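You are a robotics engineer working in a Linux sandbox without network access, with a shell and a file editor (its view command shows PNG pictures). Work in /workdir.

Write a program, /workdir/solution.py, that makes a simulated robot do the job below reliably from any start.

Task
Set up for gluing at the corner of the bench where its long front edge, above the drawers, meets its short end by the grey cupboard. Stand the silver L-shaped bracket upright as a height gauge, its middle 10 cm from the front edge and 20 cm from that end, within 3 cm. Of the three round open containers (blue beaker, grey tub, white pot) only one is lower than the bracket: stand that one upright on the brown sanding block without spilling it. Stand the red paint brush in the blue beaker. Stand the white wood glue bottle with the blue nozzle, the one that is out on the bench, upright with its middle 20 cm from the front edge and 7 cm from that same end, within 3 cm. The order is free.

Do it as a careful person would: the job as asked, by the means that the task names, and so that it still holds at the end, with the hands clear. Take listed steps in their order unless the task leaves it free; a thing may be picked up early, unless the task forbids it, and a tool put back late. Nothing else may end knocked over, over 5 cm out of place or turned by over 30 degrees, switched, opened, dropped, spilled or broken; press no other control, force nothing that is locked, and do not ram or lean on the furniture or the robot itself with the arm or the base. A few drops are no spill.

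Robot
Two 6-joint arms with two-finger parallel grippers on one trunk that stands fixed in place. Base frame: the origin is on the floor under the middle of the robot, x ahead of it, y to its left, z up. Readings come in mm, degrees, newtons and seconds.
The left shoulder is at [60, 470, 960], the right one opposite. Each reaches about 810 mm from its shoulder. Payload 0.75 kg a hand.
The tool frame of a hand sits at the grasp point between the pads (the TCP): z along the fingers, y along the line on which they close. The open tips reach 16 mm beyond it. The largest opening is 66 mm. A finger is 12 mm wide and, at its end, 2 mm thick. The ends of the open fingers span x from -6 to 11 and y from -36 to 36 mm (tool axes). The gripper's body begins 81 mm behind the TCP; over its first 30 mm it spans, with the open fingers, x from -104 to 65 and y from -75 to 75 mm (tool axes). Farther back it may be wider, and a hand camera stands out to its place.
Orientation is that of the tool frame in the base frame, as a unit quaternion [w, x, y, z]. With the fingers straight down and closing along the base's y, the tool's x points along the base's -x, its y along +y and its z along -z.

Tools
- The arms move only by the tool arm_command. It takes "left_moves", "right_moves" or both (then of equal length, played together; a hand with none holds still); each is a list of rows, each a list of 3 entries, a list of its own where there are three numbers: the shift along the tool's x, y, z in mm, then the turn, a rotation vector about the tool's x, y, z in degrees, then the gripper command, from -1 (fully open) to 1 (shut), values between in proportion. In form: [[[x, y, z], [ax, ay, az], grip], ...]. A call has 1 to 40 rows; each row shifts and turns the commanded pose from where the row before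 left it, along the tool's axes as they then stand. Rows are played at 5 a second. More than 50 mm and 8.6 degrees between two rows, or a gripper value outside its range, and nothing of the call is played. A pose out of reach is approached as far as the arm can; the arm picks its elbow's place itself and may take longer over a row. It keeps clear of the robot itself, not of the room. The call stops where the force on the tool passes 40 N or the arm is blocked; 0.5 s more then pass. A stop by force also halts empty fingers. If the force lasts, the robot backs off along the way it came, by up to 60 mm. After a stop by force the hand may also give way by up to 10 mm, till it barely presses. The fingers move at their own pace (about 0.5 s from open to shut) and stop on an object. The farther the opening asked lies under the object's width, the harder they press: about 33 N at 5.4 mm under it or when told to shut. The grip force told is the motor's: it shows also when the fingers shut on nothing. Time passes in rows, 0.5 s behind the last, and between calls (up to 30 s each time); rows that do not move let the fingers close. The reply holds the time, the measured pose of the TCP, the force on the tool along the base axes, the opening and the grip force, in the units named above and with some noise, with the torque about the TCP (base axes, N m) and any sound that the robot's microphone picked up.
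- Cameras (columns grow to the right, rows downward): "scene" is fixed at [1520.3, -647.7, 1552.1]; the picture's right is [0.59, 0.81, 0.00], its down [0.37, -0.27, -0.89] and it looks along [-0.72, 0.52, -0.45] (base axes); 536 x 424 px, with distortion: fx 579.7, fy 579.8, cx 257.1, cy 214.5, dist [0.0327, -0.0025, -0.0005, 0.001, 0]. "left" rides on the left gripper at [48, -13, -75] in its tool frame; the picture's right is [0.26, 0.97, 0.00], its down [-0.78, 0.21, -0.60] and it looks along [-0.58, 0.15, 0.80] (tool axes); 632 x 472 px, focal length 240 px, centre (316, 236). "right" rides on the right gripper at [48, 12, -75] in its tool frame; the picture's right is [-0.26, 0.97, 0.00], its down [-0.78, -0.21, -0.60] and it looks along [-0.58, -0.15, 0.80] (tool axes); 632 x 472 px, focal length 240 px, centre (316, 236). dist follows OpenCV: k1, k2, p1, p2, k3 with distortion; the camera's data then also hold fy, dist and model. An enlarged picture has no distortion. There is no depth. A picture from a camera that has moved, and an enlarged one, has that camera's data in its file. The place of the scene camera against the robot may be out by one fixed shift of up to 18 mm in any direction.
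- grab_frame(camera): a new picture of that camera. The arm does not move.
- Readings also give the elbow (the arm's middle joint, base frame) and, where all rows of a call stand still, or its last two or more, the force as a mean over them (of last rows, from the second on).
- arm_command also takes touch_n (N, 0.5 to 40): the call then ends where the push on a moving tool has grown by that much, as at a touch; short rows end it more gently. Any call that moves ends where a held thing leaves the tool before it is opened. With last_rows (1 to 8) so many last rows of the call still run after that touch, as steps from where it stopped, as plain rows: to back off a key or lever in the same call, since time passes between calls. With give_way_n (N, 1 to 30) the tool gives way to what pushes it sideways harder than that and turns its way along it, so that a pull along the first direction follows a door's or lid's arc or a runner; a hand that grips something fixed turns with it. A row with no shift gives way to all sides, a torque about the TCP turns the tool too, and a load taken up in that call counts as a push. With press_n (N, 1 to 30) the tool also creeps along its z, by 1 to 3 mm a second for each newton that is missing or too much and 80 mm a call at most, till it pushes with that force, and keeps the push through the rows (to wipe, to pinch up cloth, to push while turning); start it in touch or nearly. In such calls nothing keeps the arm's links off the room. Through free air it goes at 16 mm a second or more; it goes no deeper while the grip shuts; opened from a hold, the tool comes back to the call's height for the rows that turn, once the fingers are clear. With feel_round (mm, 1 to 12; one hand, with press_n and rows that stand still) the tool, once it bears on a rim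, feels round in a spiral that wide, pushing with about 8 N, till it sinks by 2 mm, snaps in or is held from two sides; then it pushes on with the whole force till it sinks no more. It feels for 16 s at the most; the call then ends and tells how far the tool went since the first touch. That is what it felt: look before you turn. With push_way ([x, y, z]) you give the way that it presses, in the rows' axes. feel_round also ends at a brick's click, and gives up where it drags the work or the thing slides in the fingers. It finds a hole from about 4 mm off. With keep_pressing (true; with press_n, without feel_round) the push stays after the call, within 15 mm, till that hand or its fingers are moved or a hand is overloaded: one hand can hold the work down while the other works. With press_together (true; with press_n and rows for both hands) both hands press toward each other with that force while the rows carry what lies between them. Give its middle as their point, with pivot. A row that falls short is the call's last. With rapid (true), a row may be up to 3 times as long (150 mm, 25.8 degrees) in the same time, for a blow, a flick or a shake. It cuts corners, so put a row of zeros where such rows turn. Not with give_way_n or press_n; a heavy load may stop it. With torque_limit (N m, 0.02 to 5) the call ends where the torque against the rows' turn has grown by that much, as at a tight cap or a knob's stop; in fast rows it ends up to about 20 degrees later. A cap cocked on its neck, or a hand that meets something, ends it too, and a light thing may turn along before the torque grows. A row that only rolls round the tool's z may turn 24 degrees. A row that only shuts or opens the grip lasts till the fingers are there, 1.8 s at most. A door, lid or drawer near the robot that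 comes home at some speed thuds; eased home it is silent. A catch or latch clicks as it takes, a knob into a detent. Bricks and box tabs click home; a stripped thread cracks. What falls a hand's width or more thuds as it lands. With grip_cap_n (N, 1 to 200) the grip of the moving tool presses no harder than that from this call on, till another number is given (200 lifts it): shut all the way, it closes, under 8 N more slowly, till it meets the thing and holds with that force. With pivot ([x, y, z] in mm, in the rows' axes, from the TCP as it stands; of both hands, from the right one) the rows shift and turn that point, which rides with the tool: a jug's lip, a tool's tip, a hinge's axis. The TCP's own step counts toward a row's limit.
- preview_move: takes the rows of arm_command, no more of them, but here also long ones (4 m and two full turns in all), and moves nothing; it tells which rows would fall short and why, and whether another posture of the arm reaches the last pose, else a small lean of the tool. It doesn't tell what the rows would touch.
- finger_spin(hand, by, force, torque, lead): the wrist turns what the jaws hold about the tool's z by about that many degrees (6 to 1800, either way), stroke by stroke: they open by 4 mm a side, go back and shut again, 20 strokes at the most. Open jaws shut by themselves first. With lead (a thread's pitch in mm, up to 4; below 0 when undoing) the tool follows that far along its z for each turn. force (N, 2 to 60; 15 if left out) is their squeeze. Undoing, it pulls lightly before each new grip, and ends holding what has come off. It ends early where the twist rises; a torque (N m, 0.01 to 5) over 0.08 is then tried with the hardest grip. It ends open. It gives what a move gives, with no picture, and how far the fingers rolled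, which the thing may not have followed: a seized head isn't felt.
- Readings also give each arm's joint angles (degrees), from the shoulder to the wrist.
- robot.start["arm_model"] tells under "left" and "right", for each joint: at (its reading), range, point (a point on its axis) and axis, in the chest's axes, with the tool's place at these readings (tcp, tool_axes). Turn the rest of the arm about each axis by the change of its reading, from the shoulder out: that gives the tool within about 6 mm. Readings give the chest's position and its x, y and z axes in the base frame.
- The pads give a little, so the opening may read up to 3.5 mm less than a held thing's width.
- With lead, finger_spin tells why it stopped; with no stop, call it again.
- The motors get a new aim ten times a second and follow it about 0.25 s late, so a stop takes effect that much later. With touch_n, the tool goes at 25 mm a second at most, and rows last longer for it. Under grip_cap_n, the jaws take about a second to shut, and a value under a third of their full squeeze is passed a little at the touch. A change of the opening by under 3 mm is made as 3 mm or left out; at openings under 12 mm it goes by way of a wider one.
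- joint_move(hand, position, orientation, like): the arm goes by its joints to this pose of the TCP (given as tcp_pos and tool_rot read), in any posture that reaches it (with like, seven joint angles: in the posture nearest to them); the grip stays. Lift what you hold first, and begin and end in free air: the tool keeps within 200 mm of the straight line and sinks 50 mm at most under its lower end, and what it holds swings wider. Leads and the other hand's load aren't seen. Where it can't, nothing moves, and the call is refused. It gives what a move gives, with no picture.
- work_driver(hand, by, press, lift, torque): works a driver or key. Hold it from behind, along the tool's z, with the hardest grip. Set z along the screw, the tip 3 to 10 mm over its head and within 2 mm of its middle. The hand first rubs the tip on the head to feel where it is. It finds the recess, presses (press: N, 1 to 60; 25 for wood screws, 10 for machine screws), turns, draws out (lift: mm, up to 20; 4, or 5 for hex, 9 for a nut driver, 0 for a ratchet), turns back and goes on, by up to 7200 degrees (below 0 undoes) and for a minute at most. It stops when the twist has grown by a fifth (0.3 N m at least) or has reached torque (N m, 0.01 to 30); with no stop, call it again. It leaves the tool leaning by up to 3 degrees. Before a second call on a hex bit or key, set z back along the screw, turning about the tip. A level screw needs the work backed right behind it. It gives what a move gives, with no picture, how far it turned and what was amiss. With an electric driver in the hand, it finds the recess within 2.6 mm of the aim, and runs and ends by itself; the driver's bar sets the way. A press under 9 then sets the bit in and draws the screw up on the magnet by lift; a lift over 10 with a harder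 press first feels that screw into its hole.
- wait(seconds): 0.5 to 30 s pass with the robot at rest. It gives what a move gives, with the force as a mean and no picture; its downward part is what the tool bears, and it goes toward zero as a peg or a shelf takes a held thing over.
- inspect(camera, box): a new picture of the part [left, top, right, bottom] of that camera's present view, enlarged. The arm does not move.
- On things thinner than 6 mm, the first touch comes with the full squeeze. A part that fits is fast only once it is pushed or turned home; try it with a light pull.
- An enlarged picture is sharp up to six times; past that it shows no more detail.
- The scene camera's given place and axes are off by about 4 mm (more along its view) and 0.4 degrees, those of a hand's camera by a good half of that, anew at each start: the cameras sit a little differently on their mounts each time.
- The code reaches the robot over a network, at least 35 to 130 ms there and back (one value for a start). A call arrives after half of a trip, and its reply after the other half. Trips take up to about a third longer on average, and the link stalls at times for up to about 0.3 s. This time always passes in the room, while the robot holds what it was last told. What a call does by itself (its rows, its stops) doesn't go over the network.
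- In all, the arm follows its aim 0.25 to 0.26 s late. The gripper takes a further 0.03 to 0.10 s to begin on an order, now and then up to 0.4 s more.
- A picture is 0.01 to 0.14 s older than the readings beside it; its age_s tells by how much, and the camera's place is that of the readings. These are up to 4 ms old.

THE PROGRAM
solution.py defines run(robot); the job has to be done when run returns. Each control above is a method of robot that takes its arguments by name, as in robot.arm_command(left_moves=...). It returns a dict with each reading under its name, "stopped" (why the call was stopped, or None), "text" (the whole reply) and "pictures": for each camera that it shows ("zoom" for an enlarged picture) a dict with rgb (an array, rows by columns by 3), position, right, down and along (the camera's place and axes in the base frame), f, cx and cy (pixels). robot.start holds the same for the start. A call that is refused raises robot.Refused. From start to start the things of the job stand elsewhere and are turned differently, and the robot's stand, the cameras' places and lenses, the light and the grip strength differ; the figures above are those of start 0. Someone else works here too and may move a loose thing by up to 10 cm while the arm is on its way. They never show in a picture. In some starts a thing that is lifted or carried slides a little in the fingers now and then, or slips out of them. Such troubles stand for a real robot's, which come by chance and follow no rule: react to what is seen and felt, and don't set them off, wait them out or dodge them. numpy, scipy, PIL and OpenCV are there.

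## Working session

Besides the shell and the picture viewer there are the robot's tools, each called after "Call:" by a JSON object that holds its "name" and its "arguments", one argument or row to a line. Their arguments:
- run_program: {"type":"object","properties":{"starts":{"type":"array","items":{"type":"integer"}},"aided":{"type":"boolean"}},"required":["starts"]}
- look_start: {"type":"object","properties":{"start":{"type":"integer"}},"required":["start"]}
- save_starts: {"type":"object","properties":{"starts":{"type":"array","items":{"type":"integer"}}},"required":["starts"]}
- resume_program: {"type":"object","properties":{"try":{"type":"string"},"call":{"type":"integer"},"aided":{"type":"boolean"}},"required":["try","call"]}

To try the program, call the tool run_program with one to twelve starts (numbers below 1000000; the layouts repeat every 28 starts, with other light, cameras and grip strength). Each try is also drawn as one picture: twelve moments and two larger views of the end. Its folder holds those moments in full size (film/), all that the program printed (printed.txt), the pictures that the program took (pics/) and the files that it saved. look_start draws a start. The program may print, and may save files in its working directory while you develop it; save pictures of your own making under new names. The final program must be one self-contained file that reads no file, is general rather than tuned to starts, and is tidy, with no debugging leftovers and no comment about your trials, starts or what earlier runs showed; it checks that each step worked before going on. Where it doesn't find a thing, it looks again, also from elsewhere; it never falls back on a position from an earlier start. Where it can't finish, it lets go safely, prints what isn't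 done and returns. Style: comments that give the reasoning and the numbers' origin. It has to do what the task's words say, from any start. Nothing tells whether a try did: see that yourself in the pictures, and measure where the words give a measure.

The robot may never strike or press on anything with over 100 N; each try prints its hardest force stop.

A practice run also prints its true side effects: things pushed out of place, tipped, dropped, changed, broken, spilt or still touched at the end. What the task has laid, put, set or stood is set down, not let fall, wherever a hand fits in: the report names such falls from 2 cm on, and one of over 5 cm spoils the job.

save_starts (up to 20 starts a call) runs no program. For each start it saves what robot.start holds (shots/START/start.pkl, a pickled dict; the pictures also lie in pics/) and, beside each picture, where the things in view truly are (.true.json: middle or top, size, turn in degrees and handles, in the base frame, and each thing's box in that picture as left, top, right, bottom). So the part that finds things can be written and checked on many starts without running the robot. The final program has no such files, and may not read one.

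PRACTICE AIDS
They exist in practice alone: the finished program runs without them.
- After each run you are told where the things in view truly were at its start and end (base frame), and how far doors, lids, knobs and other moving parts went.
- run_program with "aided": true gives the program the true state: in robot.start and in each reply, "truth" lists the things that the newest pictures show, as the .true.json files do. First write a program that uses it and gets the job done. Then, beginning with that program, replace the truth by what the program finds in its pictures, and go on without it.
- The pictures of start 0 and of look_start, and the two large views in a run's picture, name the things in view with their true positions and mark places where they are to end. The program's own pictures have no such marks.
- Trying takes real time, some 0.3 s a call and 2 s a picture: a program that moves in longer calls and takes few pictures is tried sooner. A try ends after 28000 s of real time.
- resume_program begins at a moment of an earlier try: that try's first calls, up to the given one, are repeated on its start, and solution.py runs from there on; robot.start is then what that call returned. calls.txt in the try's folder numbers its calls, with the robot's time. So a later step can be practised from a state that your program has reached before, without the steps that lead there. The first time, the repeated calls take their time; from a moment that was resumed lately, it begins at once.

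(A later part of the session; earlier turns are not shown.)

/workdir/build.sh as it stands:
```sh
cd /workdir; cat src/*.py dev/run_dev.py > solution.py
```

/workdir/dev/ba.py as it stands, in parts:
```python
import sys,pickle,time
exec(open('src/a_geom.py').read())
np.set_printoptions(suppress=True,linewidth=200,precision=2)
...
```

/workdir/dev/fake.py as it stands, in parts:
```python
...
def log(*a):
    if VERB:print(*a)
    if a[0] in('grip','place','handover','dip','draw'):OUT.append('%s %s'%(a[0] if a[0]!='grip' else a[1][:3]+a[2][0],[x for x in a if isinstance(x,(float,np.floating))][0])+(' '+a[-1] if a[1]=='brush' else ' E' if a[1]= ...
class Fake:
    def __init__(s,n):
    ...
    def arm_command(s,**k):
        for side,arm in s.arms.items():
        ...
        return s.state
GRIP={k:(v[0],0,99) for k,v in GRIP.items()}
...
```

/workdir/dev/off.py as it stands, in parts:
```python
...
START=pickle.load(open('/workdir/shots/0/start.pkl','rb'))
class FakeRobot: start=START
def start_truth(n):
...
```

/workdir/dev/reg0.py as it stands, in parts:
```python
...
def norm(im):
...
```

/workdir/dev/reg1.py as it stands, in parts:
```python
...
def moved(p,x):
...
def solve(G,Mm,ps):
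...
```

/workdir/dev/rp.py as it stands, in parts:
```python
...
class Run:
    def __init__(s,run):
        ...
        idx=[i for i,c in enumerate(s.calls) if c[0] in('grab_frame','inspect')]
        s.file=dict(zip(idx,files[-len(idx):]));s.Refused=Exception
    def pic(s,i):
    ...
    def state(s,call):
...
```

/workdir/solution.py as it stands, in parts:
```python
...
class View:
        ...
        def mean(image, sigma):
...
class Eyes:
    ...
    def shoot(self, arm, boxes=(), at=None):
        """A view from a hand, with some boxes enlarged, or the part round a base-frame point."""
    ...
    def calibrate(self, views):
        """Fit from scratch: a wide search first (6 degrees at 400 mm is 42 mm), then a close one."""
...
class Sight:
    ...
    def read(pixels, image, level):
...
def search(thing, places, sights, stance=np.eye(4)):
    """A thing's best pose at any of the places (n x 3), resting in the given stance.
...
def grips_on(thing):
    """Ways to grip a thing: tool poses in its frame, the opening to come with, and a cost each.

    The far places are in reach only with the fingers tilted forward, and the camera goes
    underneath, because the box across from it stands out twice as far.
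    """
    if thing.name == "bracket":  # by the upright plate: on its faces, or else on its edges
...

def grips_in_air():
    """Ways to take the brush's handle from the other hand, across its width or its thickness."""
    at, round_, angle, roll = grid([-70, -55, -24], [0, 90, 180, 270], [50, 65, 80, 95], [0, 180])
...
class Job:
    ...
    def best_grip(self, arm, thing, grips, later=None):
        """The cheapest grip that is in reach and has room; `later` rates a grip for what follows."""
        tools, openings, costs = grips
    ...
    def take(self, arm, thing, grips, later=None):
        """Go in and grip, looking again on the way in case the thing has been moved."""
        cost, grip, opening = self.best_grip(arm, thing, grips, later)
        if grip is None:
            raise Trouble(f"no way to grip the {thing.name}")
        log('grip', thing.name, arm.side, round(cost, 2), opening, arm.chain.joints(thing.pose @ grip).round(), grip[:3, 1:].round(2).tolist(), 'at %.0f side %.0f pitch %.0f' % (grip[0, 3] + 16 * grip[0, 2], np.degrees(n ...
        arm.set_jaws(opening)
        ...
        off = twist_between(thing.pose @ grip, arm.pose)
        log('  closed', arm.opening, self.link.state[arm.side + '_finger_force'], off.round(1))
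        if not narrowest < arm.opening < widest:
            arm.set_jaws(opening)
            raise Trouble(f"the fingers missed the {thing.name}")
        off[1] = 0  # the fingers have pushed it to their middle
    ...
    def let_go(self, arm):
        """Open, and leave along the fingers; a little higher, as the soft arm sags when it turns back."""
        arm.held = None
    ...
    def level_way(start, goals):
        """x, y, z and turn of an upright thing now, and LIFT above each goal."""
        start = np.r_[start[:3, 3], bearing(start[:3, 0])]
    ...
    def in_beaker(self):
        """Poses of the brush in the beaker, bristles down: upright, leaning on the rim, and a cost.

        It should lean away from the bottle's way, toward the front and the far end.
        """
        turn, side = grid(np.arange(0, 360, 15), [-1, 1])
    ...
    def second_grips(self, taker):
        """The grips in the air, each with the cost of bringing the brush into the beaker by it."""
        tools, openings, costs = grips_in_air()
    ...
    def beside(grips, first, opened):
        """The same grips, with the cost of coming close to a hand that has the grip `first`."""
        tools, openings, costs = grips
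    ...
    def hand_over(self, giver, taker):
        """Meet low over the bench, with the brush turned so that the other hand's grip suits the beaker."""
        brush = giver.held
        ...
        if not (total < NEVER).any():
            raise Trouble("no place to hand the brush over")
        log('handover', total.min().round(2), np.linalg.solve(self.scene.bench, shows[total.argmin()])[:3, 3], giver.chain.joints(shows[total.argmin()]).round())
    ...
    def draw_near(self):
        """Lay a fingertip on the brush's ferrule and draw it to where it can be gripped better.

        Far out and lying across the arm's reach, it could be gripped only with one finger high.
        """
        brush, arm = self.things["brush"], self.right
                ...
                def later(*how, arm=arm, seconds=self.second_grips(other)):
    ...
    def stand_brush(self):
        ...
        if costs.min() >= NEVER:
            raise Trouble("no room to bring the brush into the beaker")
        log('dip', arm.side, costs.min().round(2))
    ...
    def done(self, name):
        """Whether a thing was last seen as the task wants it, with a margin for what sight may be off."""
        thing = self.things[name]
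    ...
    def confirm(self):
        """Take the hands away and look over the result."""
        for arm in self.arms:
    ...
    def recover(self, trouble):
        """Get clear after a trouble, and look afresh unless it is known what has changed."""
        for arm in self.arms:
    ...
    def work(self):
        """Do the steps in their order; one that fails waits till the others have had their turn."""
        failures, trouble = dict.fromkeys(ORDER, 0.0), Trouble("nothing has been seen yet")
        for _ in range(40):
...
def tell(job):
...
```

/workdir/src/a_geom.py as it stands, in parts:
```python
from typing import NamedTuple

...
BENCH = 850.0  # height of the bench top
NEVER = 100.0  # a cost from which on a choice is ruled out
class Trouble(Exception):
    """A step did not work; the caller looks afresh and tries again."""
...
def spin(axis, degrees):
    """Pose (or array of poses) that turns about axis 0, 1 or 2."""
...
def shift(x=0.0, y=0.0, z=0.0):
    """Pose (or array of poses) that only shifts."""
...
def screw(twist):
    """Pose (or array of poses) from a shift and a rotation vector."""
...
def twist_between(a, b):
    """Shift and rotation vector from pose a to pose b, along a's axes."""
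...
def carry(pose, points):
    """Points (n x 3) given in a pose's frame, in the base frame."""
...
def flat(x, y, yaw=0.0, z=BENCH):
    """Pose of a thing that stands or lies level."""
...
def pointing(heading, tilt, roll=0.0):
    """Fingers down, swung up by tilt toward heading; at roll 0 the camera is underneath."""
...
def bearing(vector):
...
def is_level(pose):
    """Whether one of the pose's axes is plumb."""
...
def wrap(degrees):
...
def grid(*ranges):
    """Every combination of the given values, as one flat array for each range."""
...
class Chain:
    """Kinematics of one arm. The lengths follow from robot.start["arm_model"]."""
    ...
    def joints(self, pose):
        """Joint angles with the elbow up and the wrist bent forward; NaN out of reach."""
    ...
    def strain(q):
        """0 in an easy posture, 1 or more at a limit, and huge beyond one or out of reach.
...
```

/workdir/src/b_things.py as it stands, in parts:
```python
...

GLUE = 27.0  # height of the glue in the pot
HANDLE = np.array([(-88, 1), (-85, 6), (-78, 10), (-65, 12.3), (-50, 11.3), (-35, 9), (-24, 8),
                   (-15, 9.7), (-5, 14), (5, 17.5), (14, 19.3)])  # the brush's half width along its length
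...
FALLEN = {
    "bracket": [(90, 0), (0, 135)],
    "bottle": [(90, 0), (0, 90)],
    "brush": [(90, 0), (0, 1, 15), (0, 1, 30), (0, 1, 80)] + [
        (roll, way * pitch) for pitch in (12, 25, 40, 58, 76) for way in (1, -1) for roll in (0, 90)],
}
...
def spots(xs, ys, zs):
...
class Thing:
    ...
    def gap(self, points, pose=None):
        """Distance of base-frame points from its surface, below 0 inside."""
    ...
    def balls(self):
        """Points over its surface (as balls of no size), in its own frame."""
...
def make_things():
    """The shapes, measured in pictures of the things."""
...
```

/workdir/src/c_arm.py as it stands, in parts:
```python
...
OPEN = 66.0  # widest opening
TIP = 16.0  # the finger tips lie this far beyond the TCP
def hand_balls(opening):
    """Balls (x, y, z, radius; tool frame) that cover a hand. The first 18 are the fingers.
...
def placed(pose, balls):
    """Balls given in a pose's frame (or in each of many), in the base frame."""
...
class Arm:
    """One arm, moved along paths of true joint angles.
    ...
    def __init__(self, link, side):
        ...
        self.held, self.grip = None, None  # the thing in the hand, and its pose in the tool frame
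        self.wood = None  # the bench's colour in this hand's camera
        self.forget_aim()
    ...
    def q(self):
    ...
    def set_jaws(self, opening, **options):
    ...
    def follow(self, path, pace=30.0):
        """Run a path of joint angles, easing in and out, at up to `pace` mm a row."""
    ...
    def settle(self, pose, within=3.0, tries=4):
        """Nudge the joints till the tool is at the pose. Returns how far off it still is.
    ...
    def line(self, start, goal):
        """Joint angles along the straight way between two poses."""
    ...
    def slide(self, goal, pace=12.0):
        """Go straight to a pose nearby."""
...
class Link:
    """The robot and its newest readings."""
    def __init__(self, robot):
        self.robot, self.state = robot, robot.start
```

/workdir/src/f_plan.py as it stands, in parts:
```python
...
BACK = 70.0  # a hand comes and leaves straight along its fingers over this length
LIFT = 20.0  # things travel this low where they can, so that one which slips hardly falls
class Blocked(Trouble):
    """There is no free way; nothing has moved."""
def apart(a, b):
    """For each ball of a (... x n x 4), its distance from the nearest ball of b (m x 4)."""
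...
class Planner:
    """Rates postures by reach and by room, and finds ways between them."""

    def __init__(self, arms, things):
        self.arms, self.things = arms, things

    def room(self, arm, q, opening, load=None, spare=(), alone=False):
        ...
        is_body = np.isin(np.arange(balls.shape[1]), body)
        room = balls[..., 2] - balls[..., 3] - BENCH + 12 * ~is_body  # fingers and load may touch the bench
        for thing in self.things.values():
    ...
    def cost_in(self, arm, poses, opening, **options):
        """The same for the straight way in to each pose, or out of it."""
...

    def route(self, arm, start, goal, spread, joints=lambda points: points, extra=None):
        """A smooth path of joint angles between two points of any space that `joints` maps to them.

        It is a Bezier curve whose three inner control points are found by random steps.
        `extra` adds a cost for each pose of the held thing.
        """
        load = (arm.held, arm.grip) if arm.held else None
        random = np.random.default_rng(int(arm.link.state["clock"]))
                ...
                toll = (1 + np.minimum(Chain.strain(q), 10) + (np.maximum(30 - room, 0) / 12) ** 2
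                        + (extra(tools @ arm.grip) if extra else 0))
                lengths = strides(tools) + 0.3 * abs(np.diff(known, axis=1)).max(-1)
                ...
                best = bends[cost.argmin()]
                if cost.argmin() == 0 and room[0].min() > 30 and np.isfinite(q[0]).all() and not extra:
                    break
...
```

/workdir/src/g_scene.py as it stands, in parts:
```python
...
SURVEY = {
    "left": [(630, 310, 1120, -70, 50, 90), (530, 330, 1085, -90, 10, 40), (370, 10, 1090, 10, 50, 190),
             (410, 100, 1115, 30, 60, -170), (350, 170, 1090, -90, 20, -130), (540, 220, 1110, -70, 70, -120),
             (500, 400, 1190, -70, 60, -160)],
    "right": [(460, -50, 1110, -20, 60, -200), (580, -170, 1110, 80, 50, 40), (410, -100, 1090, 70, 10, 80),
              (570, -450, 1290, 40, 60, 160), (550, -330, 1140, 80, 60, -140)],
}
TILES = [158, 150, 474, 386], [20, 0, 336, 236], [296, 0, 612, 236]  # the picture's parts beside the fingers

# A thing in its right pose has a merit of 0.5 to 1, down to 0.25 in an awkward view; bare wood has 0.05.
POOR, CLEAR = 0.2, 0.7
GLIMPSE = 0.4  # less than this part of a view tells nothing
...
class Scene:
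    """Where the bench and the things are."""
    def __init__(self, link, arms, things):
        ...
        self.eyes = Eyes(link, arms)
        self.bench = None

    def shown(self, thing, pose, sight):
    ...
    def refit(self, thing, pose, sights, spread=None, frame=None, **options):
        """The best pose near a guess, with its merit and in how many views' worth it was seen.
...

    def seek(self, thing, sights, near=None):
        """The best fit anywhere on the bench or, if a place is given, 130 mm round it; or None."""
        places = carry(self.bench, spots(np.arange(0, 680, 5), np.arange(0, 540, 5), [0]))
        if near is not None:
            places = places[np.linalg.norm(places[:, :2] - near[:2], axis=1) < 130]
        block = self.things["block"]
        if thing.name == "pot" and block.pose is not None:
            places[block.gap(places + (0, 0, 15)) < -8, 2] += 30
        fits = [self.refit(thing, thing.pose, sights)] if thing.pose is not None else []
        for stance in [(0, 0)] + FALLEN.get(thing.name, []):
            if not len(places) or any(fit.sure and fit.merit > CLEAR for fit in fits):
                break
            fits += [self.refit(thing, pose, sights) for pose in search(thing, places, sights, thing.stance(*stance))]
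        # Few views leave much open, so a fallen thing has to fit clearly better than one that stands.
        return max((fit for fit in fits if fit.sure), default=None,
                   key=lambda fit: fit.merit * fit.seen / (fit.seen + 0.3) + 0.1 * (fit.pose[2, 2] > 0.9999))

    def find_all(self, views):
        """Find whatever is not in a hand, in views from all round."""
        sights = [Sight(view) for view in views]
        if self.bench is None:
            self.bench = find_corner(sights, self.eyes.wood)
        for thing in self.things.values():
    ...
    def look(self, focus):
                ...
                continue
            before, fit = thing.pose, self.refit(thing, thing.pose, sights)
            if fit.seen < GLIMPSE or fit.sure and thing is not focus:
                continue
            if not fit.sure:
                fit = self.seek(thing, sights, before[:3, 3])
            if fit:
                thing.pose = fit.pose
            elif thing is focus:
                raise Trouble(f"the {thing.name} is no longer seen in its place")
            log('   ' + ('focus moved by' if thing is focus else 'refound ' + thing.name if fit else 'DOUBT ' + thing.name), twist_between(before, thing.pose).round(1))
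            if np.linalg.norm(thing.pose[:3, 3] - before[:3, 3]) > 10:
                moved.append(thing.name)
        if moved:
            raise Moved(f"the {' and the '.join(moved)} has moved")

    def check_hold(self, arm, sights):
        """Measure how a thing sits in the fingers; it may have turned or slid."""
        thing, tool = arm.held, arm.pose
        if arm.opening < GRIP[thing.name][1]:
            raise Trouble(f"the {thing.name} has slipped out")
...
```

```bash
cd /workdir && cat > dev/ed.py <<'E'
def sub(path, old, new, count=1):
    path='/workdir/src/'+path;s=open(path).read()
    assert s.count(old)>=1,(path,old[:60])
    assert count!=1 or s.count(old)==1,(path,old[:60],s.count(old))
    open(path,'w').write(s.replace(old,new))
def between(path,a,b,new):
    path='/workdir/src/'+path;s=open(path).read();i=s.index(a);j=s.index(b,i) if b else len(s)
    open(path,'w').write(s[:i]+new+s[j:])
E
python3 - <<'E'
exec(open('/workdir/dev/ed.py').read())
sub('b_things.py','"brush": [(90, 0), (0, 1, 15)','"brush": [(90, -5), (0, 1, 15)')
sub('g_scene.py','POOR, CLEAR = 0.2, 0.7','POOR, CLEAR = 0.2, 0.6')
between('g_scene.py','    def seek(','    def find_all','''    def seek(self, thing, sights, near=None):
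        """The best fit anywhere on the bench, or None.

        With a place given, the thing is sought only standing, and as far as someone may have moved it.
        """
        places = carry(self.bench, spots(np.arange(0, 680, 5), np.arange(0, 540, 5), [0]))
        stances = [(0, 0)] + FALLEN.get(thing.name, [])
        if near is not None:
            places, stances = places[np.linalg.norm(places[:, :2] - near[:2], axis=1) < 150], stances[:1]
        block = self.things["block"]
        if thing.name == "pot" and block.pose is not None:
            places[block.gap(places + (0, 0, 15)) < -8, 2] += BLOCK
        fits = [self.refit(thing, thing.pose, sights)] if thing.pose is not None else []
        for stance in stances:
            if not len(places) or any(fit.sure and fit.merit > CLEAR for fit in fits):
                break
            fits += [self.refit(thing, pose, sights) for pose in search(thing, places, sights, thing.stance(*stance))]
        # A glimpse counts less than a full sight, and a thing is likelier to stand than to have fallen.
        return max((fit for fit in fits if fit.sure), default=None,
                   key=lambda fit: fit.merit * fit.seen / (fit.seen + 0.3) + 0.1 * (fit.pose[2, 2] > 0.9999))

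''')
between('g_scene.py','            before, fit = thing.pose','        if moved:','''            before, fit = thing.pose, self.refit(thing, thing.pose, sights)
            if fit.seen < GLIMPSE or fit.sure and thing is not focus:
                continue
            if fit.sure and np.linalg.norm((fit.pose - before)[:3, 3]) < 10:
                thing.pose = fit.pose
                log('   focus moved by', twist_between(before, thing.pose).round(1))
                continue
            fit = self.seek(thing, sights, before[:3, 3])
            if fit and fit.merit > 0.4:
                thing.pose = fit.pose
                moved.append(thing.name)
                log('   refound', thing.name, twist_between(before, thing.pose).round(1))
                continue
            self.doubts[thing] += 1  # if one in the background is doubted over and over, the view is at fault
            log('   DOUBT', thing.name)
            if thing is focus or self.doubts[thing] < 3:
                raise Trouble(f"the {thing.name} is no longer seen in its place")
''')
sub('g_scene.py','''        self.bench = None
''','''        self.bench, self.doubts = None, Counter()
''')
sub('g_scene.py','if arm.opening < GRIP[thing.name][1]:','if arm.opening < GRIPS[thing.name].narrowest:')
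sub('a_geom.py','from typing import','from collections import Counter\nfrom typing import')
sub('b_things.py','''GLUE = 27.0  # height of the glue in the pot
''','''BLOCK = 30.0  # height of the sanding block
GLUE = 27.0  # height of the glue in the pot
''')
# planner
sub('f_plan.py','''    def __init__(self, arms, things):
        self.arms, self.things = arms, things
''','''    def __init__(self, scene):
        self.scene, self.arms, self.things = scene, scene.arms, scene.things
        self.floor = BENCH  # raised while it is not known what stands where
''')
sub('f_plan.py','balls[..., 3] - BENCH + 12 * ~is_body  # fingers and load may touch the bench','balls[..., 3] - self.floor + 12 * ~is_body  # fingers and load may touch the bench')
sub('f_plan.py','''    def route(self, arm, start, goal, spread, joints=lambda points: points, extra=None):
        """A smooth path of joint angles between two points of any space that `joints` maps to them.

        It is a Bezier curve whose three inner control points are found by random steps.
        `extra` adds a cost for each pose of the held thing.
        """
''','''    def risk(self, thing, poses):
        """What speaks against carrying a thing there, with an eye to where it would fall.

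        It should be low, but not scrape; well inside the bench's edges; in front of the board and
        the tools, which begin 425 mm behind the front edge; and not over the open glue pot.
        """
        along, behind, height = np.moveaxis(carry(np.linalg.inv(self.scene.bench), poses[..., :3, 3]), -1, 0)
        risk = (np.maximum(height - LIFT, 0) / 40 + (np.maximum(LIFT - height, 0) / 4) ** 2
                + (np.maximum(45 - np.minimum(along, behind), 0) / 15) ** 2 + (np.maximum(behind - 425, 0) / 10) ** 2)
        pot = self.things["pot"]
        if thing is not pot and pot.pose is not None:
            beside = np.linalg.norm((poses - pot.pose)[..., :2, 3], axis=-1)
            risk += (np.maximum(130 - beside, 0) / 50) ** 2 * (height > 45)
        return risk

    def route(self, arm, start, goal, spread, joints=lambda points: points):
        """A smooth path of joint angles between two points of any space that `joints` maps to them.

        It is a Bezier curve whose three inner control points are found by random steps.
        """
        if not np.isfinite(goal).all():
            raise Blocked(f"the {arm.side} arm does not reach there")
''')
sub('f_plan.py','(extra(tools @ arm.grip) if extra else 0)','(self.risk(arm.held, tools @ arm.grip) if load else 0)')
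sub('f_plan.py','and not extra:','and not load:')
sub('c_arm.py','''        self.wood = None  # the bench's''','''        self.troubles = 0.0  # how much has gone wrong since it was gripped
        self.wood = None  # the bench's''')
E
cat > src/h_job.py <<'E'


# ---------------------------------------------------------------- the job

# The pot, 40 mm high, is the only container lower than the 60 mm bracket (beaker 80, tub 85).
# The bracket goes first, while the hand still has room round it, and the tall bottle last,
# because at its place it stands in the left arm's way.
ORDER = "bracket", "pot", "brush", "bottle"
PLACES = {"bracket": (100, 200), "bottle": (200, 70)}  # from the front edge and from the end
SUPPORT = {"pot": "block", "brush": "beaker"}
AIMS = {"bracket": "the bracket standing at its place", "pot": "the white pot standing on the sanding block",
        "brush": "the brush standing in the beaker", "bottle": "the glue bottle standing at its place"}

LEAN = 14.0  # the brush's tilt when its foot is in the beaker's middle and its neck at the rim
HANDOVER = 3.0  # the cost of passing the brush to the other hand, on the scale of Planner.cost
AWKWARD = 2.8  # from this cost on, a grip on the lying brush has one finger too high
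PATIENCE = 5  # failures of one step after which it is given up


class Grip(NamedTuple):
    """The squeeze, and the range of openings that shows the thing to be between the pads."""
    force: float
    narrowest: float
    widest: float


# Widths: bracket 2.5 or 40, pot 60, cap 29, brush 11 to 41. Only the thin pot needs a cap on the squeeze.
GRIPS = {"bracket": Grip(200, 0.5, 44), "pot": Grip(20, 50, 65), "bottle": Grip(200, 22, 40), "brush": Grip(200, 6, 46)}


def stands(thing):
    return thing.name == "pot" or thing.name != "brush" and thing.pose[2, 2] > 0.9


def grips_on(thing):
    """Ways to grip a thing: tool poses in its frame, the opening to come with, and a cost each.

    The far places are in reach only with the fingers tilted forward, and the camera goes
    underneath, because the box across from it stands out twice as far.
    """
    if thing.name == "bracket":  # by a plate: on its faces, or else on its edges, which hold less well
        heading, tilt = grid([90, -90, 0, 180], np.arange(35, 66 if stands(thing) else 81, 5))
        on_edges = heading % 180 == 0
        return (shift(-28.7, 0, 42) @ pointing(heading, tilt) @ shift(z=-9),
                np.where(on_edges, 62, 30), 2 * on_edges + ((tilt - 50) / 30) ** 2)
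    if thing.name == "pot":  # from outside and low down, where it tapers to less than the opening
        heading, tilt = grid(np.arange(0, 360, 10), [40, 47, 54])
        return shift(z=15) @ pointing(heading, tilt) @ shift(z=-9), np.full(len(tilt), OPEN), ((tilt - 50) / 20) ** 2
    if thing.name == "bottle":  # by the cap, which suits every heading and lets it hang upright
        heading, tilt = grid(np.arange(0, 360, 10), [50, 60, 70, 80] if stands(thing) else range(20, 121, 10))
        return shift(z=143) @ pointing(heading, tilt) @ shift(z=-7), np.full(len(tilt), 54), ((tilt - 70) / 30) ** 2
    # The brush, across its handle or ferrule, from whichever side is on top.
    # The tips go 10 mm past its middle line, or till their lowest corner meets the bench.
    at, turn, sideways, pitch = grid([-62, -44, -24, 30], [0, 180], np.arange(-15, 16, 5), np.arange(-50, 51, 10))
    top = max(range(0, 360, 90), key=lambda roll: (thing.pose @ spin(0, roll))[2, 2])
    width = np.interp(at, [-62, -44, -24, 30], [11] * 4 if top % 180 else [24.5, 21, 16, 41])
    freedom = 1 if is_level(thing.pose) else 2  # a handle off the bench leaves room to come from the side
    tools = thing.pose @ shift(at, 0, 6.5) @ spin(0, top) @ spin(2, turn) @ spin(0, freedom * sideways) @ spin(1, 180 + pitch)
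    above = tools[:, 2, 3] - BENCH - 6 * abs(tools[:, 2, 0]) - (width / 2 + 1) * abs(tools[:, 2, 1])
    return (np.linalg.inv(thing.pose) @ shift(z=-np.minimum(above, 10)) @ tools @ shift(z=-TIP),
            np.maximum(width + 18, 34), (sideways / 11) ** 2 + (pitch / 70) ** 2 + ((at + 10) / 60) ** 2)


def grips_in_air():
    """Ways to take the brush's handle from the other hand, across its width or its thickness."""
    at, side, angle, roll = grid([-70, -55, -24], [0, 90, 180, 270], [50, 65, 80, 95], [0, 180])
    tools = shift(at, 0, 6.5) @ spin(0, side) @ spin(1, 90 + angle) @ spin(2, roll) @ shift(z=-6)
    return tools, np.where(side % 180, 36, 46), ((at + 62) / 40) ** 2


class Job:
    def __init__(self, robot):
        self.link = Link(robot)
        self.arms = self.left, self.right = Arm(self.link, "left"), Arm(self.link, "right")
        self.things = {thing.name: thing for thing in make_things()}
        self.scene = Scene(self.link, self.arms, self.things)
        self.plan = Planner(self.scene)
        self.random, self.unease, self.surveys = np.random.default_rng(0), 0, 0

    def other(self, arm):
        return self.right if arm is self.left else self.left

    def holder(self):
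        return next((arm for arm in self.arms if arm.held), None)

    def varied(self, costs):
        """After failures some chance enters the costs, so that the same choice is not made again."""
        return costs + self.unease * self.random.random(len(costs))

    # ---- moving and looking

    def travel(self, arm, pose):
        path = self.plan.route(arm, arm.q, arm.chain.joints(pose), np.array([12, 15, 20, 20, 20, 25.0]))
        arm.follow(path, 22 if arm.held else 40)

    def rest(self, *arms):
        for arm in arms:
            x, y, z, *turn = SURVEY[arm.side][-1]
            pose = shift(x, y, z) @ pointing(*turn)
            if abs(arm.q - arm.chain.joints(pose)).max() > 5:
                self.travel(arm, pose)

    def room(self, arm, path):
        return self.plan.room(arm, path, arm.opening, arm.held and (arm.held, arm.grip))

    def retreat(self, arm, ways):
        """Go by whichever of the ways (mm back along the fingers, mm up) has most room."""
        now, choices = arm.pose, []
        for back, up in ways:
            path = arm.line(now, shift(z=up) @ now @ shift(z=-back))
            if (Chain.strain(path) < NEVER).all() and abs(np.diff(np.vstack([arm.q, path]), axis=0)).max() < 20:
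                choices.append((np.minimum(self.room(arm, path), 25).mean() + up / 50, path))
        if choices:
            arm.follow(max(choices, key=lambda choice: choice[0])[1], 10)

    def tour(self, arm):
        """Views from an arm's survey poses; on later tours these are shifted, to see from elsewhere."""
        views = []
        for numbers in SURVEY[arm.side][:-1]:
            x, y, z, *turn = numbers + min(self.surveys, 1) * self.random.uniform(-1, 1, 6) * (25, 25, 5, 10, 4, 8)
            pose = shift(x, y, z) @ pointing(*turn)
            with suppress(Blocked):  # by the other arm; the remaining views will do
                if self.plan.cost(arm, pose, arm.opening, least=10) < NEVER:
                    self.travel(arm, pose)
                    views.append(self.scene.eyes.shoot(arm, TILES))
        self.rest(arm)
        return views

    def survey(self):
        """Look from all round with each free hand, and find everything afresh."""
        free, first, views = [arm for arm in self.arms if not arm.held], self.scene.bench is None, []
        if not first:
            for arm in free:  # straight up first, as something may stand where it is not expected
                if arm.balls()[:, 2].min() < BENCH + TALLEST:
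                    self.retreat(arm, [(0, 150), (40, 120), (0, 90), (40, 50), (0, 0)])
            self.rest(*free)
        self.plan.floor = BENCH + TALLEST
        try:
            self.rest(*free[::-1])
            for arm in self.arms:
                views += self.tour(arm) if arm in free else []
                views.append(self.scene.eyes.shoot(arm, TILES))
        finally:
            self.plan.floor = BENCH
            self.surveys += 1
        if first:
            self.scene.eyes.calibrate(views)
            log('calibrated', len(self.scene.eyes.wood), len(views))
        self.scene.find_all(views)

    # ---- taking and leaving

    def best_grip(self, arm, thing, grips, later=None):
        """The cheapest grip that is in reach and has room; `later` rates a grip for what follows."""
        tools, openings, costs = grips
        costs = self.varied(costs)
        for opening in np.unique(openings):
            these = openings == opening
            costs[these] += self.plan.cost_in(arm, thing.pose @ tools[these], opening, spare=[thing])
        best = NEVER, None, None
        for k in np.argsort(costs)[:200]:
            if costs[k] < best[0]:
                cost = costs[k] + (later(arm, tools[k], openings[k]) if later else 0)
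                best = min(best, (cost, tools[k], openings[k]), key=lambda choice: choice[0])
        return best

    def take(self, arm, thing, choice):
        """Go in and grip, looking again on the way in case the thing has been moved."""
        cost, grip, opening = choice
        if grip is None:
            raise Trouble(f"no way to grip the {thing.name}")
        log('grip', thing.name, arm.side, round(cost, 2), opening, arm.chain.joints(thing.pose @ grip).round(), 'at %.0f side %.0f pitch %.0f' % (grip[0, 3] + 16 * grip[0, 2], np.degrees(np.arcsin(abs(grip[2, 1]))), np.degrees(np.arcsin(grip[0, 2]))))
        arm.set_jaws(opening)
        self.travel(arm, thing.pose @ grip @ shift(z=-BACK))
        for back, within, nudges in (BACK, 6, 4), (28, 2.5, 4), (0, 3, 2):
            tool = thing.pose @ grip
            if back < BACK:
                arm.slide(tool @ shift(z=-back), 10 if back else 6)
            arm.settle(tool @ shift(z=-back), within, nudges)
            log('  settle', back, np.linalg.norm(twist_between(arm.pose, tool @ shift(z=-back))[:3]))
            self.scene.look(thing)
            if thing.period != 360:  # gripped on its axis: its turn does not matter
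                grip = np.linalg.solve(thing.pose, shift(*(thing.pose @ grip - tool)[:3, 3]) @ tool)
        if thing.name == "brush" and carry(thing.pose @ grip, [(0, 0, TIP)])[0, 2] < BENCH + 8:
            arm.asked = opening - 10
            arm.slide(shift(z=-6) @ thing.pose @ grip, 4)  # the tips must stay down on the bench as they close
        force, narrowest, widest = GRIPS[thing.name]
        arm.set_jaws(0, grip_cap_n=force)
        off = twist_between(thing.pose @ grip, arm.pose)
        log('  closed', arm.opening, self.link.state[arm.side + '_finger_force'], off.round(1))
        if not narrowest < arm.opening < widest:
            arm.set_jaws(opening)
            raise Trouble(f"the fingers missed the {thing.name}")
        off[1] = 0  # the fingers have pushed it to their middle
        arm.held, arm.grip, arm.opened, arm.troubles = thing, np.linalg.inv(grip @ screw(off)), opening, 0.0

    def pick(self, thing, later):
        """Take and lift a thing with the hand that suits best. The left one is nearer to the corner."""
        self.rest(*self.arms)
        self.scene.look(thing)
        choices = {arm: self.best_grip(arm, thing, grips_on(thing), later) for arm in self.arms}
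        arm = min(self.arms, key=lambda arm: choices[arm][0] + (arm is self.right and choices[self.left][0] < NEVER))
        self.take(arm, thing, choices[arm])
        # A lying bottle may swing down from its cap, so it needs its own length below it.
        goal = shift(z=150 if thing.name == "bottle" and not stands(thing) else LIFT) @ arm.pose
        arm.slide(goal, 6)
        arm.settle(goal, 7, 3)
        self.scene.look(thing)

    def let_go(self, arm):
        """Open, and leave along the fingers; a little higher, as the soft arm sags when it turns back."""
        arm.held = None
        arm.set_jaws(arm.opened)
        arm.slide(shift(z=10) @ arm.pose @ shift(z=-BACK), 10)

    @staticmethod
    def level_way(start, goals):
        """x, y, z and turn of an upright thing now, and LIFT above each goal."""
        start = np.r_[start[:3, 3], bearing(start[:3, 0])]
        return start, np.c_[goals[:, :3, 3] + (0, 0, LIFT), start[3] + wrap(bearing(goals[:, :3, 0]) - start[3])]

    @staticmethod
    def level_joints(arm, grip, points):
        x, y, z, yaw = np.moveaxis(points, -1, 0)
        return arm.chain.joints(flat(x, y, yaw, z) @ grip)

    def rate_places(self, thing, places, arm, grip, opening):
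        """The cost of setting a thing down at each of the places, with the tool at `grip` in its frame."""
        poses, costs = places
        if stands(thing):  # the wrist must get there without turning over, as the thing has to stay upright
            way = self.level_joints(arm, grip, np.linspace(*np.broadcast_arrays(*self.level_way(thing.pose, poses)), 12))
            steps = np.nan_to_num(abs(np.diff(way, axis=0)).max((0, 2)), nan=360)
            costs = costs + Chain.strain(way[1:-1]).max(0) / 2 + (steps / 25) ** 2 + NEVER * (steps > 60)
        return (costs + self.plan.cost(arm, shift(z=LIFT) @ poses @ grip, opening, load=(thing, np.linalg.inv(grip)))
                + self.plan.cost_in(arm, poses @ grip, opening, spare=[thing, self.things.get(SUPPORT.get(thing.name))]))

    def carry_to(self, arm, pose):
        """Bring the held thing to LIFT above a pose; one that is upright stays so all the way."""
        grip = np.linalg.inv(arm.grip)
        if stands(arm.held):
            start, goals = self.level_way(arm.held.pose, pose[None])
            arm.follow(self.plan.route(arm, start, goals[0], np.array([60, 60, 40, 20.0]),
                                       partial(self.level_joints, arm, grip)), 18)
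        else:
            self.travel(arm, shift(z=LIFT) @ pose @ grip)

    def put(self, arm, places, support=None):
        """Set the held thing down at the best of the poses that `places()` lists with their costs."""
        thing = arm.held
        self.rest(self.other(arm))
        costs = self.varied(self.rate_places(thing, places(), arm, np.linalg.inv(arm.grip), arm.opened))
        if costs.min() >= NEVER:
            raise Trouble(f"no room to set the {thing.name} down")
        log('place', thing.name, costs.min().round(2))
        self.carry_to(arm, places()[0][costs.argmin()])
        self.scene.look(support or thing)
        pose = places()[0][costs.argmin()]
        goal = pose @ np.linalg.inv(arm.grip)
        arm.settle(shift(z=12) @ goal)
        arm.slide(shift(z=-4) @ goal, 4)  # the soft joints make this a light touch
        log('  down', (arm.pose - goal)[:3, 3].round(1), self.link.state[arm.side + '_force'])
        thing.pose = shift(*(arm.pose - goal)[:2, 3]) @ pose
        self.let_go(arm)
        self.scene.look(thing)

    def move(self, thing, places, support=None):
        if not self.holder():
            self.pick(thing, lambda *how: self.rate_places(thing, places(), *how).min())
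        self.put(self.holder(), places, support)

    def on_bench(self, from_front, from_end):
        """Poses round a place on the bench. Up to 18 of the 30 mm allowed may be spent on room."""
        off, way, yaw = grid([9, 18], np.radians(np.arange(0, 360, 60)), np.arange(0, 360, 15))
        off, way, yaw = np.r_[np.zeros(24), off], np.r_[np.zeros(24), way], np.r_[yaw[:24], yaw]
        return self.scene.bench @ flat(from_end + off * np.cos(way), from_front + off * np.sin(way), yaw, 0), (off / 10) ** 2

    def on_block(self):
        yaw = np.arange(0, 360, 10)
        return flat(*self.things["block"].pose[:2, 3], yaw, BENCH + BLOCK), np.zeros(len(yaw))

    def set_aside(self, arm):
        """Set the held thing down close by, on the free front part of the bench."""
        thing = arm.held
        along, behind, yaw = grid(np.arange(70, 500, 40), np.arange(70, 240, 40), np.arange(0, 360, 30))
        poses = np.vstack([self.scene.bench @ flat(along, behind, yaw, 0) @ thing.stance(roll, 0)
                           for roll in range(0, 360 if thing.name == "brush" else 1, 90)])
        costs = np.linalg.norm((poses - thing.pose)[:, :2, 3], axis=1) / 50 + 2 * (abs(poses[:, 2, 2]) < 0.5)
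        self.put(arm, lambda: (poses, costs))

    # ---- the brush

    def in_beaker(self):
        """Poses of the brush in the beaker, bristles down: upright, leaning on the rim, and a cost.

        It should lean away from the bottle's way, toward the front and the far end.
        """
        turn, side = grid(np.arange(0, 360, 15), [-1, 1])
        foot = flat(*self.things["beaker"].pose[:2, 3], turn, BENCH + 4)
        upright, leaning = (foot @ spin(1, 90 + lean) @ shift(-88, 0, -6.5) for lean in (0 * side, LEAN * side))
        way = (leaning - upright)[:, :3, 0] @ self.scene.bench[:3, :3] / np.sin(np.radians(LEAN))
        return upright, leaning, 1 + way @ (0.8, -0.6, 0)

    def rate_dips(self, arm, grip, opening):
        """The cost of each of those poses, with the tool at `grip` in the brush's frame."""
        upright, leaning, costs = self.in_beaker()
        brush = self.things["brush"]
        load = brush, np.linalg.inv(grip)
        return (costs + self.plan.cost(arm, shift(z=100) @ upright @ grip, opening, load=load, alone=True)
                + self.plan.cost(arm, upright @ grip, opening, spare=[brush], alone=True)
                + self.plan.cost_in(arm, leaning @ grip, opening, spare=[brush], alone=True))

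    def second_grips(self, taker):
        """The grips in the air, each with the cost of bringing the brush into the beaker by it."""
        tools, openings, costs = grips_in_air()
        return tools, openings, costs + [self.rate_dips(taker, *how).min() for how in zip(tools, openings)]

    @staticmethod
    def beside(grips, first, opened):
        """The same grips, with the cost of coming close to a hand that has the grip `first`."""
        tools, openings, costs = grips
        own = placed(first, hand_balls(opened))
        gaps = np.array([apart(placed(tool @ shift(z=[0, -20, -45]), hand_balls(opening)), own).min()
                         if cost < NEVER else 0 for tool, opening, cost in zip(*grips)])
        return tools, openings, costs + (np.maximum(20 - gaps, 0) / 10) ** 2 + NEVER * (gaps < 5)

    def hand_over(self, giver, taker):
        """Meet low over the bench, with the brush turned so that the other hand's grip suits the beaker."""
        brush = giver.held
        tools, openings, costs = grips = self.beside(self.second_grips(taker), np.linalg.inv(giver.grip), giver.opened)
        along, behind, height, *turn = grid([130, 210, 290], [70, 140], [90, 130, 170],
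                                            range(0, 360, 30), [0, 30, 60, 90], range(0, 360, 30))
        offers = self.scene.bench @ shift(along, behind, height) @ pointing(*turn)
        total = height / 100 + self.plan.cost_in(giver, offers, giver.opened, load=(brush, giver.grip), least=15, alone=True)
        offers, total = offers[total < 5], self.varied(total[total < 5])
        total += np.min([costs[k] + self.plan.cost_in(taker, offers @ giver.grip @ tools[k], openings[k],
                                                      spare=[brush], least=10, alone=True)
                         for k in np.argsort(costs)[:16]], axis=0)
        if not (total < NEVER).any():
            raise Trouble("no place to hand the brush over")
        log('handover', total.min().round(2), np.linalg.solve(self.scene.bench, offers[total.argmin()])[:3, 3], giver.chain.joints(offers[total.argmin()]).round())
        self.travel(giver, offers[total.argmin()])
        giver.settle(offers[total.argmin()], 8, 2)
        self.scene.look(brush)
        self.take(taker, brush, self.best_grip(taker, brush, grips))
        self.let_go(giver)
        self.scene.look(brush)

    def draw_near(self):
        """Lay a fingertip on the brush's ferrule and draw it to where it can be gripped better.

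        Far out and lying across the arm's reach, it could be gripped only with one finger high.
        """
        brush, arm = self.things["brush"], self.right

        def touch():
            spot = carry(brush.pose, [(25, 0, 6.5)])[0] + (0, 0, 6.5 + 13 * abs(brush.pose[2, 1]))
            return shift(*spot) @ pointing(bearing(spot - arm.chain.shoulder), 42) @ shift(-6, 0, -TIP)

        tools, _, costs = grips_on(brush)
        others = [thing for thing in self.things.values() if thing is not brush and thing.pose is not None]
        choices = []
        for pull in spots(np.arange(-100, 1, 20), np.arange(-100, 101, 20), [0]):
            pose = shift(*pull) @ brush.pose
            if np.linalg.solve(self.scene.bench, pose)[1, 3] > 45 and all(
                    thing.gap(carry(pose, brush.balls()[:, :3])).min() > 30 for thing in others):
                choices.append(((costs + Chain.strain(arm.chain.joints(pose @ tools))).min()
                                + np.linalg.norm(pull) / 100, pull))
        cost, pull = min(choices, key=lambda choice: choice[0], default=(NEVER, None))
        if cost >= NEVER or np.linalg.norm(pull) < 30 or self.plan.cost_in(arm, touch(), 0, spare=[brush]) >= NEVER:
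            return
        log('draw', round(cost, 2), pull, arm.chain.joints(touch()).round())
        arm.set_jaws(0)
        self.travel(arm, shift(z=30) @ touch())
        arm.settle(shift(z=25) @ touch())
        self.scene.look(brush)
        pressed = shift(z=-7) @ touch()  # some 4 N, by the joints' softness
        arm.slide(pressed, 6)
        arm.slide(shift(*pull) @ pressed, 8)
        arm.slide(shift(z=60) @ arm.pose)
        brush.pose = shift(*pull) @ brush.pose
        arm.set_jaws(OPEN)
        self.scene.look(brush)

    def pick_brush(self):
        """Take the brush by the grip that leaves the easiest way into the beaker, with or without a handover."""
        brush = self.things["brush"]
        self.rest(*self.arms)
        if min(self.best_grip(arm, brush, grips_on(brush))[0] for arm in self.arms) > AWKWARD:
            self.draw_near()
        seconds = {arm: self.second_grips(self.other(arm)) for arm in self.arms}
        self.pick(brush, lambda arm, *how: min(self.rate_dips(arm, *how).min(),
                                               HANDOVER + self.beside(seconds[arm], *how)[2].min()))

    def stand_brush(self):
        brush = self.things["brush"]
        if not self.holder():
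            self.pick_brush()
        arm = self.holder()
        if self.rate_dips(arm, np.linalg.inv(arm.grip), arm.opened).min() > HANDOVER + 2:
            self.hand_over(arm, self.other(arm))
            arm = self.holder()
        self.rest(self.other(arm))
        costs = self.varied(self.rate_dips(arm, np.linalg.inv(arm.grip), arm.opened))
        if costs.min() >= NEVER:
            raise Trouble("no room to bring the brush into the beaker")
        log('dip', arm.side, costs.min().round(2))

        def tool(above, leaning=False):
            return shift(z=above) @ self.in_beaker()[leaning][costs.argmin()] @ np.linalg.inv(arm.grip)

        self.travel(arm, tool(100))
        arm.settle(tool(100), 6)
        self.scene.look(self.things["beaker"])
        arm.settle(tool(88))
        arm.slide(tool(6), 9)
        arm.slide(tool(4, leaning=True), 6)  # let go upright, it would topple against the rim
        arm.slide(tool(-3, leaning=True), 4)
        log('  down', twist_between(tool(0, True), arm.pose).round(1), self.link.state[arm.side + '_force'])
        brush.pose = arm.pose @ arm.grip
        self.let_go(arm)
        self.scene.look(brush)

    # ---- the whole job

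    def step(self, name):
        thing, support = self.things[name], self.things.get(SUPPORT.get(name))
        for needed in thing, support or thing:
            if needed.pose is None:
                raise Trouble(f"the {needed.name} was not found")
        if name == "brush":
            self.stand_brush()
        elif name == "pot":
            self.move(thing, self.on_block, support)
        else:
            self.move(thing, partial(self.on_bench, *PLACES[name]))

    def done(self, name):
        """Whether a thing was last seen as the task wants it, with a margin for what sight may be off."""
        thing = self.things[name]
        base = self.things[SUPPORT[name]].pose if name in SUPPORT else self.scene.bench
        if thing.pose is None or base is None or any(arm.held is thing for arm in self.arms):
            return False
        pose = np.linalg.solve(base, thing.pose)
        if name == "brush":  # steep, with its lower end down inside the 80 mm beaker
            x, y, z = min(carry(pose, [(-88, 0, 6.5), (88, 0, 6.5)]), key=lambda end: end[2])
            return abs(pose[2, 0]) > 0.7 and np.hypot(x, y) < 34 and z < 30
        x, y, z = pose[:3, 3]
        if name == "pot":  # the block's top is 110 x 62 mm
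            return pose[2, 2] > 0.98 and z > 20 and abs(x) < 35 and abs(y) < 15
        return pose[2, 2] > 0.98 and z < 10 and np.hypot(*np.subtract((y, x), PLACES[name])) < 23

    def confirm(self):
        """Take the hands away and look over the result."""
        self.rest(*self.arms)
        for name in ORDER:
            if self.things[name].pose is not None:
                self.scene.look(self.things[name])

    def recover(self, trouble):
        """Get clear after a trouble, and look afresh unless it is known what has changed."""
        for arm in self.arms:
            if arm.held:
                arm.held.pose = arm.pose @ arm.grip
                if arm.opening < GRIPS[arm.held.name].narrowest:
                    arm.held = None
        for arm in self.arms:
            room = self.room(arm, arm.q[None])[0]
            if arm.held and room < -3:  # the brush is inside the beaker
                self.retreat(arm, [(0, 100), (0, 60)])
            if not arm.held and room < 25:
                if arm.asked == 0:
                    arm.set_jaws(arm.opened)
                self.retreat(arm, [(BACK, 0), (50, 25), (25, 45), (0, 50), (35, 0), (0, 25)])
        if not isinstance(trouble, Moved):
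            self.survey()

    def give_up(self):
        """The last resort: lower what is still held till it meets something, let go, and leave."""
        for arm in self.arms:
            with suppress(*self.link.failures):
                if arm.held:
                    points = carry(arm.pose @ arm.grip, arm.held.balls()[:, :3])
                    drops = np.arange(0, points[:, 2].min() - BENCH + 3, 3)
                    for thing in self.things.values():
                        if thing is not arm.held and thing.pose is not None:
                            drops = drops[np.cumsum(thing.gap(points - drops[:, None, None] * (0, 0, 1)).min(1) < 0) == 0]
                    arm.slide(shift(z=-drops.max(initial=0)) @ arm.pose, 5)
                    self.let_go(arm)
            with suppress(*self.link.failures):
                self.rest(arm)

    def work(self):
        """Do the steps in their order; one that keeps failing waits till the others have had their turn."""
        failures, trouble = Counter(), Trouble("nothing has been seen yet")
        while failures[None] < PATIENCE:  # None counts what goes wrong between the steps
            name = None
            try:
                if trouble:
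                    self.recover(trouble)
                    trouble = None
                    tell(self)
                arm = self.holder()
                waiting = [name for name in ORDER if not self.done(name) and failures[name] < PATIENCE]
                if arm and (arm.troubles >= 2 or arm.held.name not in waiting):
                    log('ASIDE')
                    self.set_aside(arm)
                elif waiting:
                    name = arm.held.name if arm else min(waiting, key=lambda name: failures[name] // 2)
                    self.unease = min(int(failures[name]), 2)
                    log('STEP', name)
                    self.step(name)
                    failures[name] += 0.25  # so that doing it over and over comes to an end, too
                else:
                    self.confirm()
                    if all(self.done(name) or failures[name] >= PATIENCE for name in ORDER):
                        return
            except self.link.failures as error:
                log('TROUBLE', type(error).__name__, error, *([] if isinstance(error, Trouble) else [traceback.format_exc()]))
                trouble, weight = error, 0.25 if isinstance(error, Moved) else 1
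                failures[name] += weight
                for arm in self.arms:
                    arm.troubles += weight
        self.give_up()
E
python3 - <<'E'
exec(open('/workdir/dev/ed.py').read())
sub('a_geom.py','from typing import','from contextlib import suppress\nfrom functools import partial\nfrom typing import')
sub('c_arm.py','''        self.robot, self.state = robot, robot.start
''','''        self.robot, self.state = robot, robot.start
        self.failures = Trouble, robot.Refused, ValueError  # the last comes of a fit with nothing to go by
''')
sub('g_scene.py','''TILES = [158''','''TALLEST = 180.0  # the bottle is 176 mm high
TILES = [158''')
E
cat > dev/final_run.py <<'E'


def run(robot):
    job = Job(robot)
    job.work()
    missing = [AIMS[name] for name in ORDER if not job.done(name)]
    print("Not done: " + "; ".join(missing) + "." if missing else "The job is done.")
E
cat > final.sh <<'E'
cd /workdir; cat src/*.py dev/final_run.py | grep -vE '^\s*(log|tell)\(' > solution.py
E
sed -i 's/^GRIP=.*/GRIPS={k:Grip(v[0],0,99) for k,v in GRIPS.items()}/; s/^class Fake:/class Fake:\n    Refused=KeyboardInterrupt/' dev/fake.py; sed -i 's/s.Refused=Exception/s.Refused=KeyboardInterrupt/' dev/rp.py; sed -i 's/^class FakeRobot: start=START/class FakeRobot: start=START;Refused=KeyboardInterrupt/' dev/off.py
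export OMP_NUM_THREADS=1 OPENBLAS_NUM_THREADS=1; (timeout 550 python3 dev/fake.py 0 1 2 3 4 5 6 & timeout 550 python3 dev/fake.py 7 8 9 10 11 12 13; wait) 2>&1 | cut -c1-250
```

```text
0 188s cpu 9 bral 0.05 | place 0.05 | potl 0.05 | place 0.01 | brur 4.75 at 30 side 0 pitch -40 | handover 1.19 | brul 0.29 at -53 side 90 pitch 10 | dip 0.26 | botl 0.03 | place 0.05
7 210s cpu 12 bral 0.35 | place 0.09 | potl 0.05 | place 0.0 | draw 0.87 | brur 3.9 at -24 side 0 pitch -20 | handover 1.09 | brul 0.19 at -68 side 90 pitch 10 | dip 0.15 | botl 0.0 | place 0.0
1 189s cpu 11 bral 0.18 | place 0.06 | potl 0.05 | place 0.0 | brur 3.89 at -24 side 0 pitch -30 | handover 1.01 | brul 0.11 at -71 side 90 pitch -5 | dip 0.07 | botl 0.01 | place 0.01
8 192s cpu 11 bral 0.1 | place 0.07 | potl 0.05 | place 0.0 | brur 3.95 at -24 side 0 pitch -40 | handover 0.94 | brul 0.04 at -53 side 90 pitch 10 | dip 0.01 | botl 0.19 | place 0.06
2 179s cpu 9 bral 4.63 E | place 1.11 | potl 0.05 | place 0.0 | draw 1.6 | brur 1.86 at -44 side 5 pitch 10 | dip 0.5 | botl 0.06 | place 0.09
9 175s cpu 10 bral 1.9 | place 1.36 | potl 0.06 | place 0.01 | brur 5.21 at 30 side 0 pitch -40 | handover 2.02 | brul 1.09 at -53 side 90 pitch 10 | dip 0.87 | botl 0.01 | place 0.01
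3 220s cpu 12 bral 0.1 | place 0.07 | potl 0.05 | place 0.01 | draw 1.84 | brur 4.61 at -24 side 5 pitch -30 | handover 1.0 | brul 0.1 at -71 side 90 pitch -5 | dip 0.06 | botl 0.02 | place 0.02
10 162s cpu 11 bral 0.33 | place 0.01 | potl 0.05 | place 0.0 | brur 3.86 at -24 side 0 pitch 20 | handover 1.91 | brul 1.06 at -71 side 0 pitch -5 | dip 0.02 | botl 0.01 | place 0.01
4 152s cpu 9 bral 0.13 | place 0.01 | potl 0.05 | place 0.0 | brur 5.09 at -44 side 10 pitch 20 | dip 2.28 | botl 0.01 | place 0.01
11 167s cpu 10 bral 0.96 | place 0.95 | potl 0.09 | place 0.04 | brur 4.16 at -24 side 0 pitch -40 | handover 1.15 | brul 0.25 at -53 side 90 pitch 10 | dip 0.22 | botl 0.01 | place 0.01
5 176s cpu 10 bral 0.15 | place 0.04 | potl 0.05 | place 0.0 | brur 4.53 at 30 side 0 pitch -40 | handover 0.94 | brul 0.04 at -53 side 90 pitch 10 | dip 0.01 | botl 0.03 | place 0.04
12 181s cpu 10 bral 0.21 | place 0.09 | potl 0.05 | place 0.0 | brur 3.96 at -24 side 0 pitch -40 | handover 0.95 | brul 0.04 at -53 side 90 pitch 10 | dip 0.01 | botl 0.02 | place 0.02
6 179s cpu 10 bral 0.58 | place 0.45 | potl 0.05 | place 0.0 | brur 4.16 at -24 side 0 pitch -40 | handover 0.95 | brul 0.04 at -53 side 90 pitch 10 | dip 0.01 | botl 0.01 | place 0.01
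13 174s cpu 10 bral 0.14 | place 0.11 | potl 0.05 | place 0.01 | brur 4.58 at -24 side 0 pitch -40 | handover 1.37 | brul 0.47 at -71 side 90 pitch -5 | dip 0.43 | botl 0.02 | place 0.03
```

```bash
cd /workdir && python3 - <<'E'
exec(open('/workdir/dev/ed.py').read())
sub('h_job.py','''            if not arm.held and room < 25:
                if arm.asked == 0:
                    arm.set_jaws(arm.opened)
''','''            if not arm.held and arm.asked == 0 and arm.opening > 0.5:  # shut on something by chance
                arm.set_jaws(arm.opened)
            if not arm.held and room < 25:
''')
sub('h_job.py','''        arm.set_jaws(opening)
        self.travel(arm, thing.pose @ grip @ shift(z=-BACK))''','''        arm.opened = opening
        arm.set_jaws(opening)
        self.travel(arm, thing.pose @ grip @ shift(z=-BACK))''')
sub('h_job.py','''arm.held, arm.grip, arm.opened, arm.troubles = thing, np.linalg.inv(grip @ screw(off)), opening, 0.0''','''arm.held, arm.grip, arm.troubles = thing, np.linalg.inv(grip @ screw(off)), 0.0''')
sub('h_job.py','''                self.travel(arm, pose)

    def room''','''                self.travel(arm, pose)
            if arm.asked < OPEN:  # the fingers hide least when wide open
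                arm.set_jaws(OPEN)

    def room''')
sub('h_job.py','(arm is self.right and choices[self.left][0] < NEVER))','(arm is self.right))')
sub('h_job.py','''        arm.set_jaws(OPEN)
        self.scene.look(brush)

    def pick_brush''','''
    def pick_brush''')
E
sh build.sh
```

```text
(no output)
```

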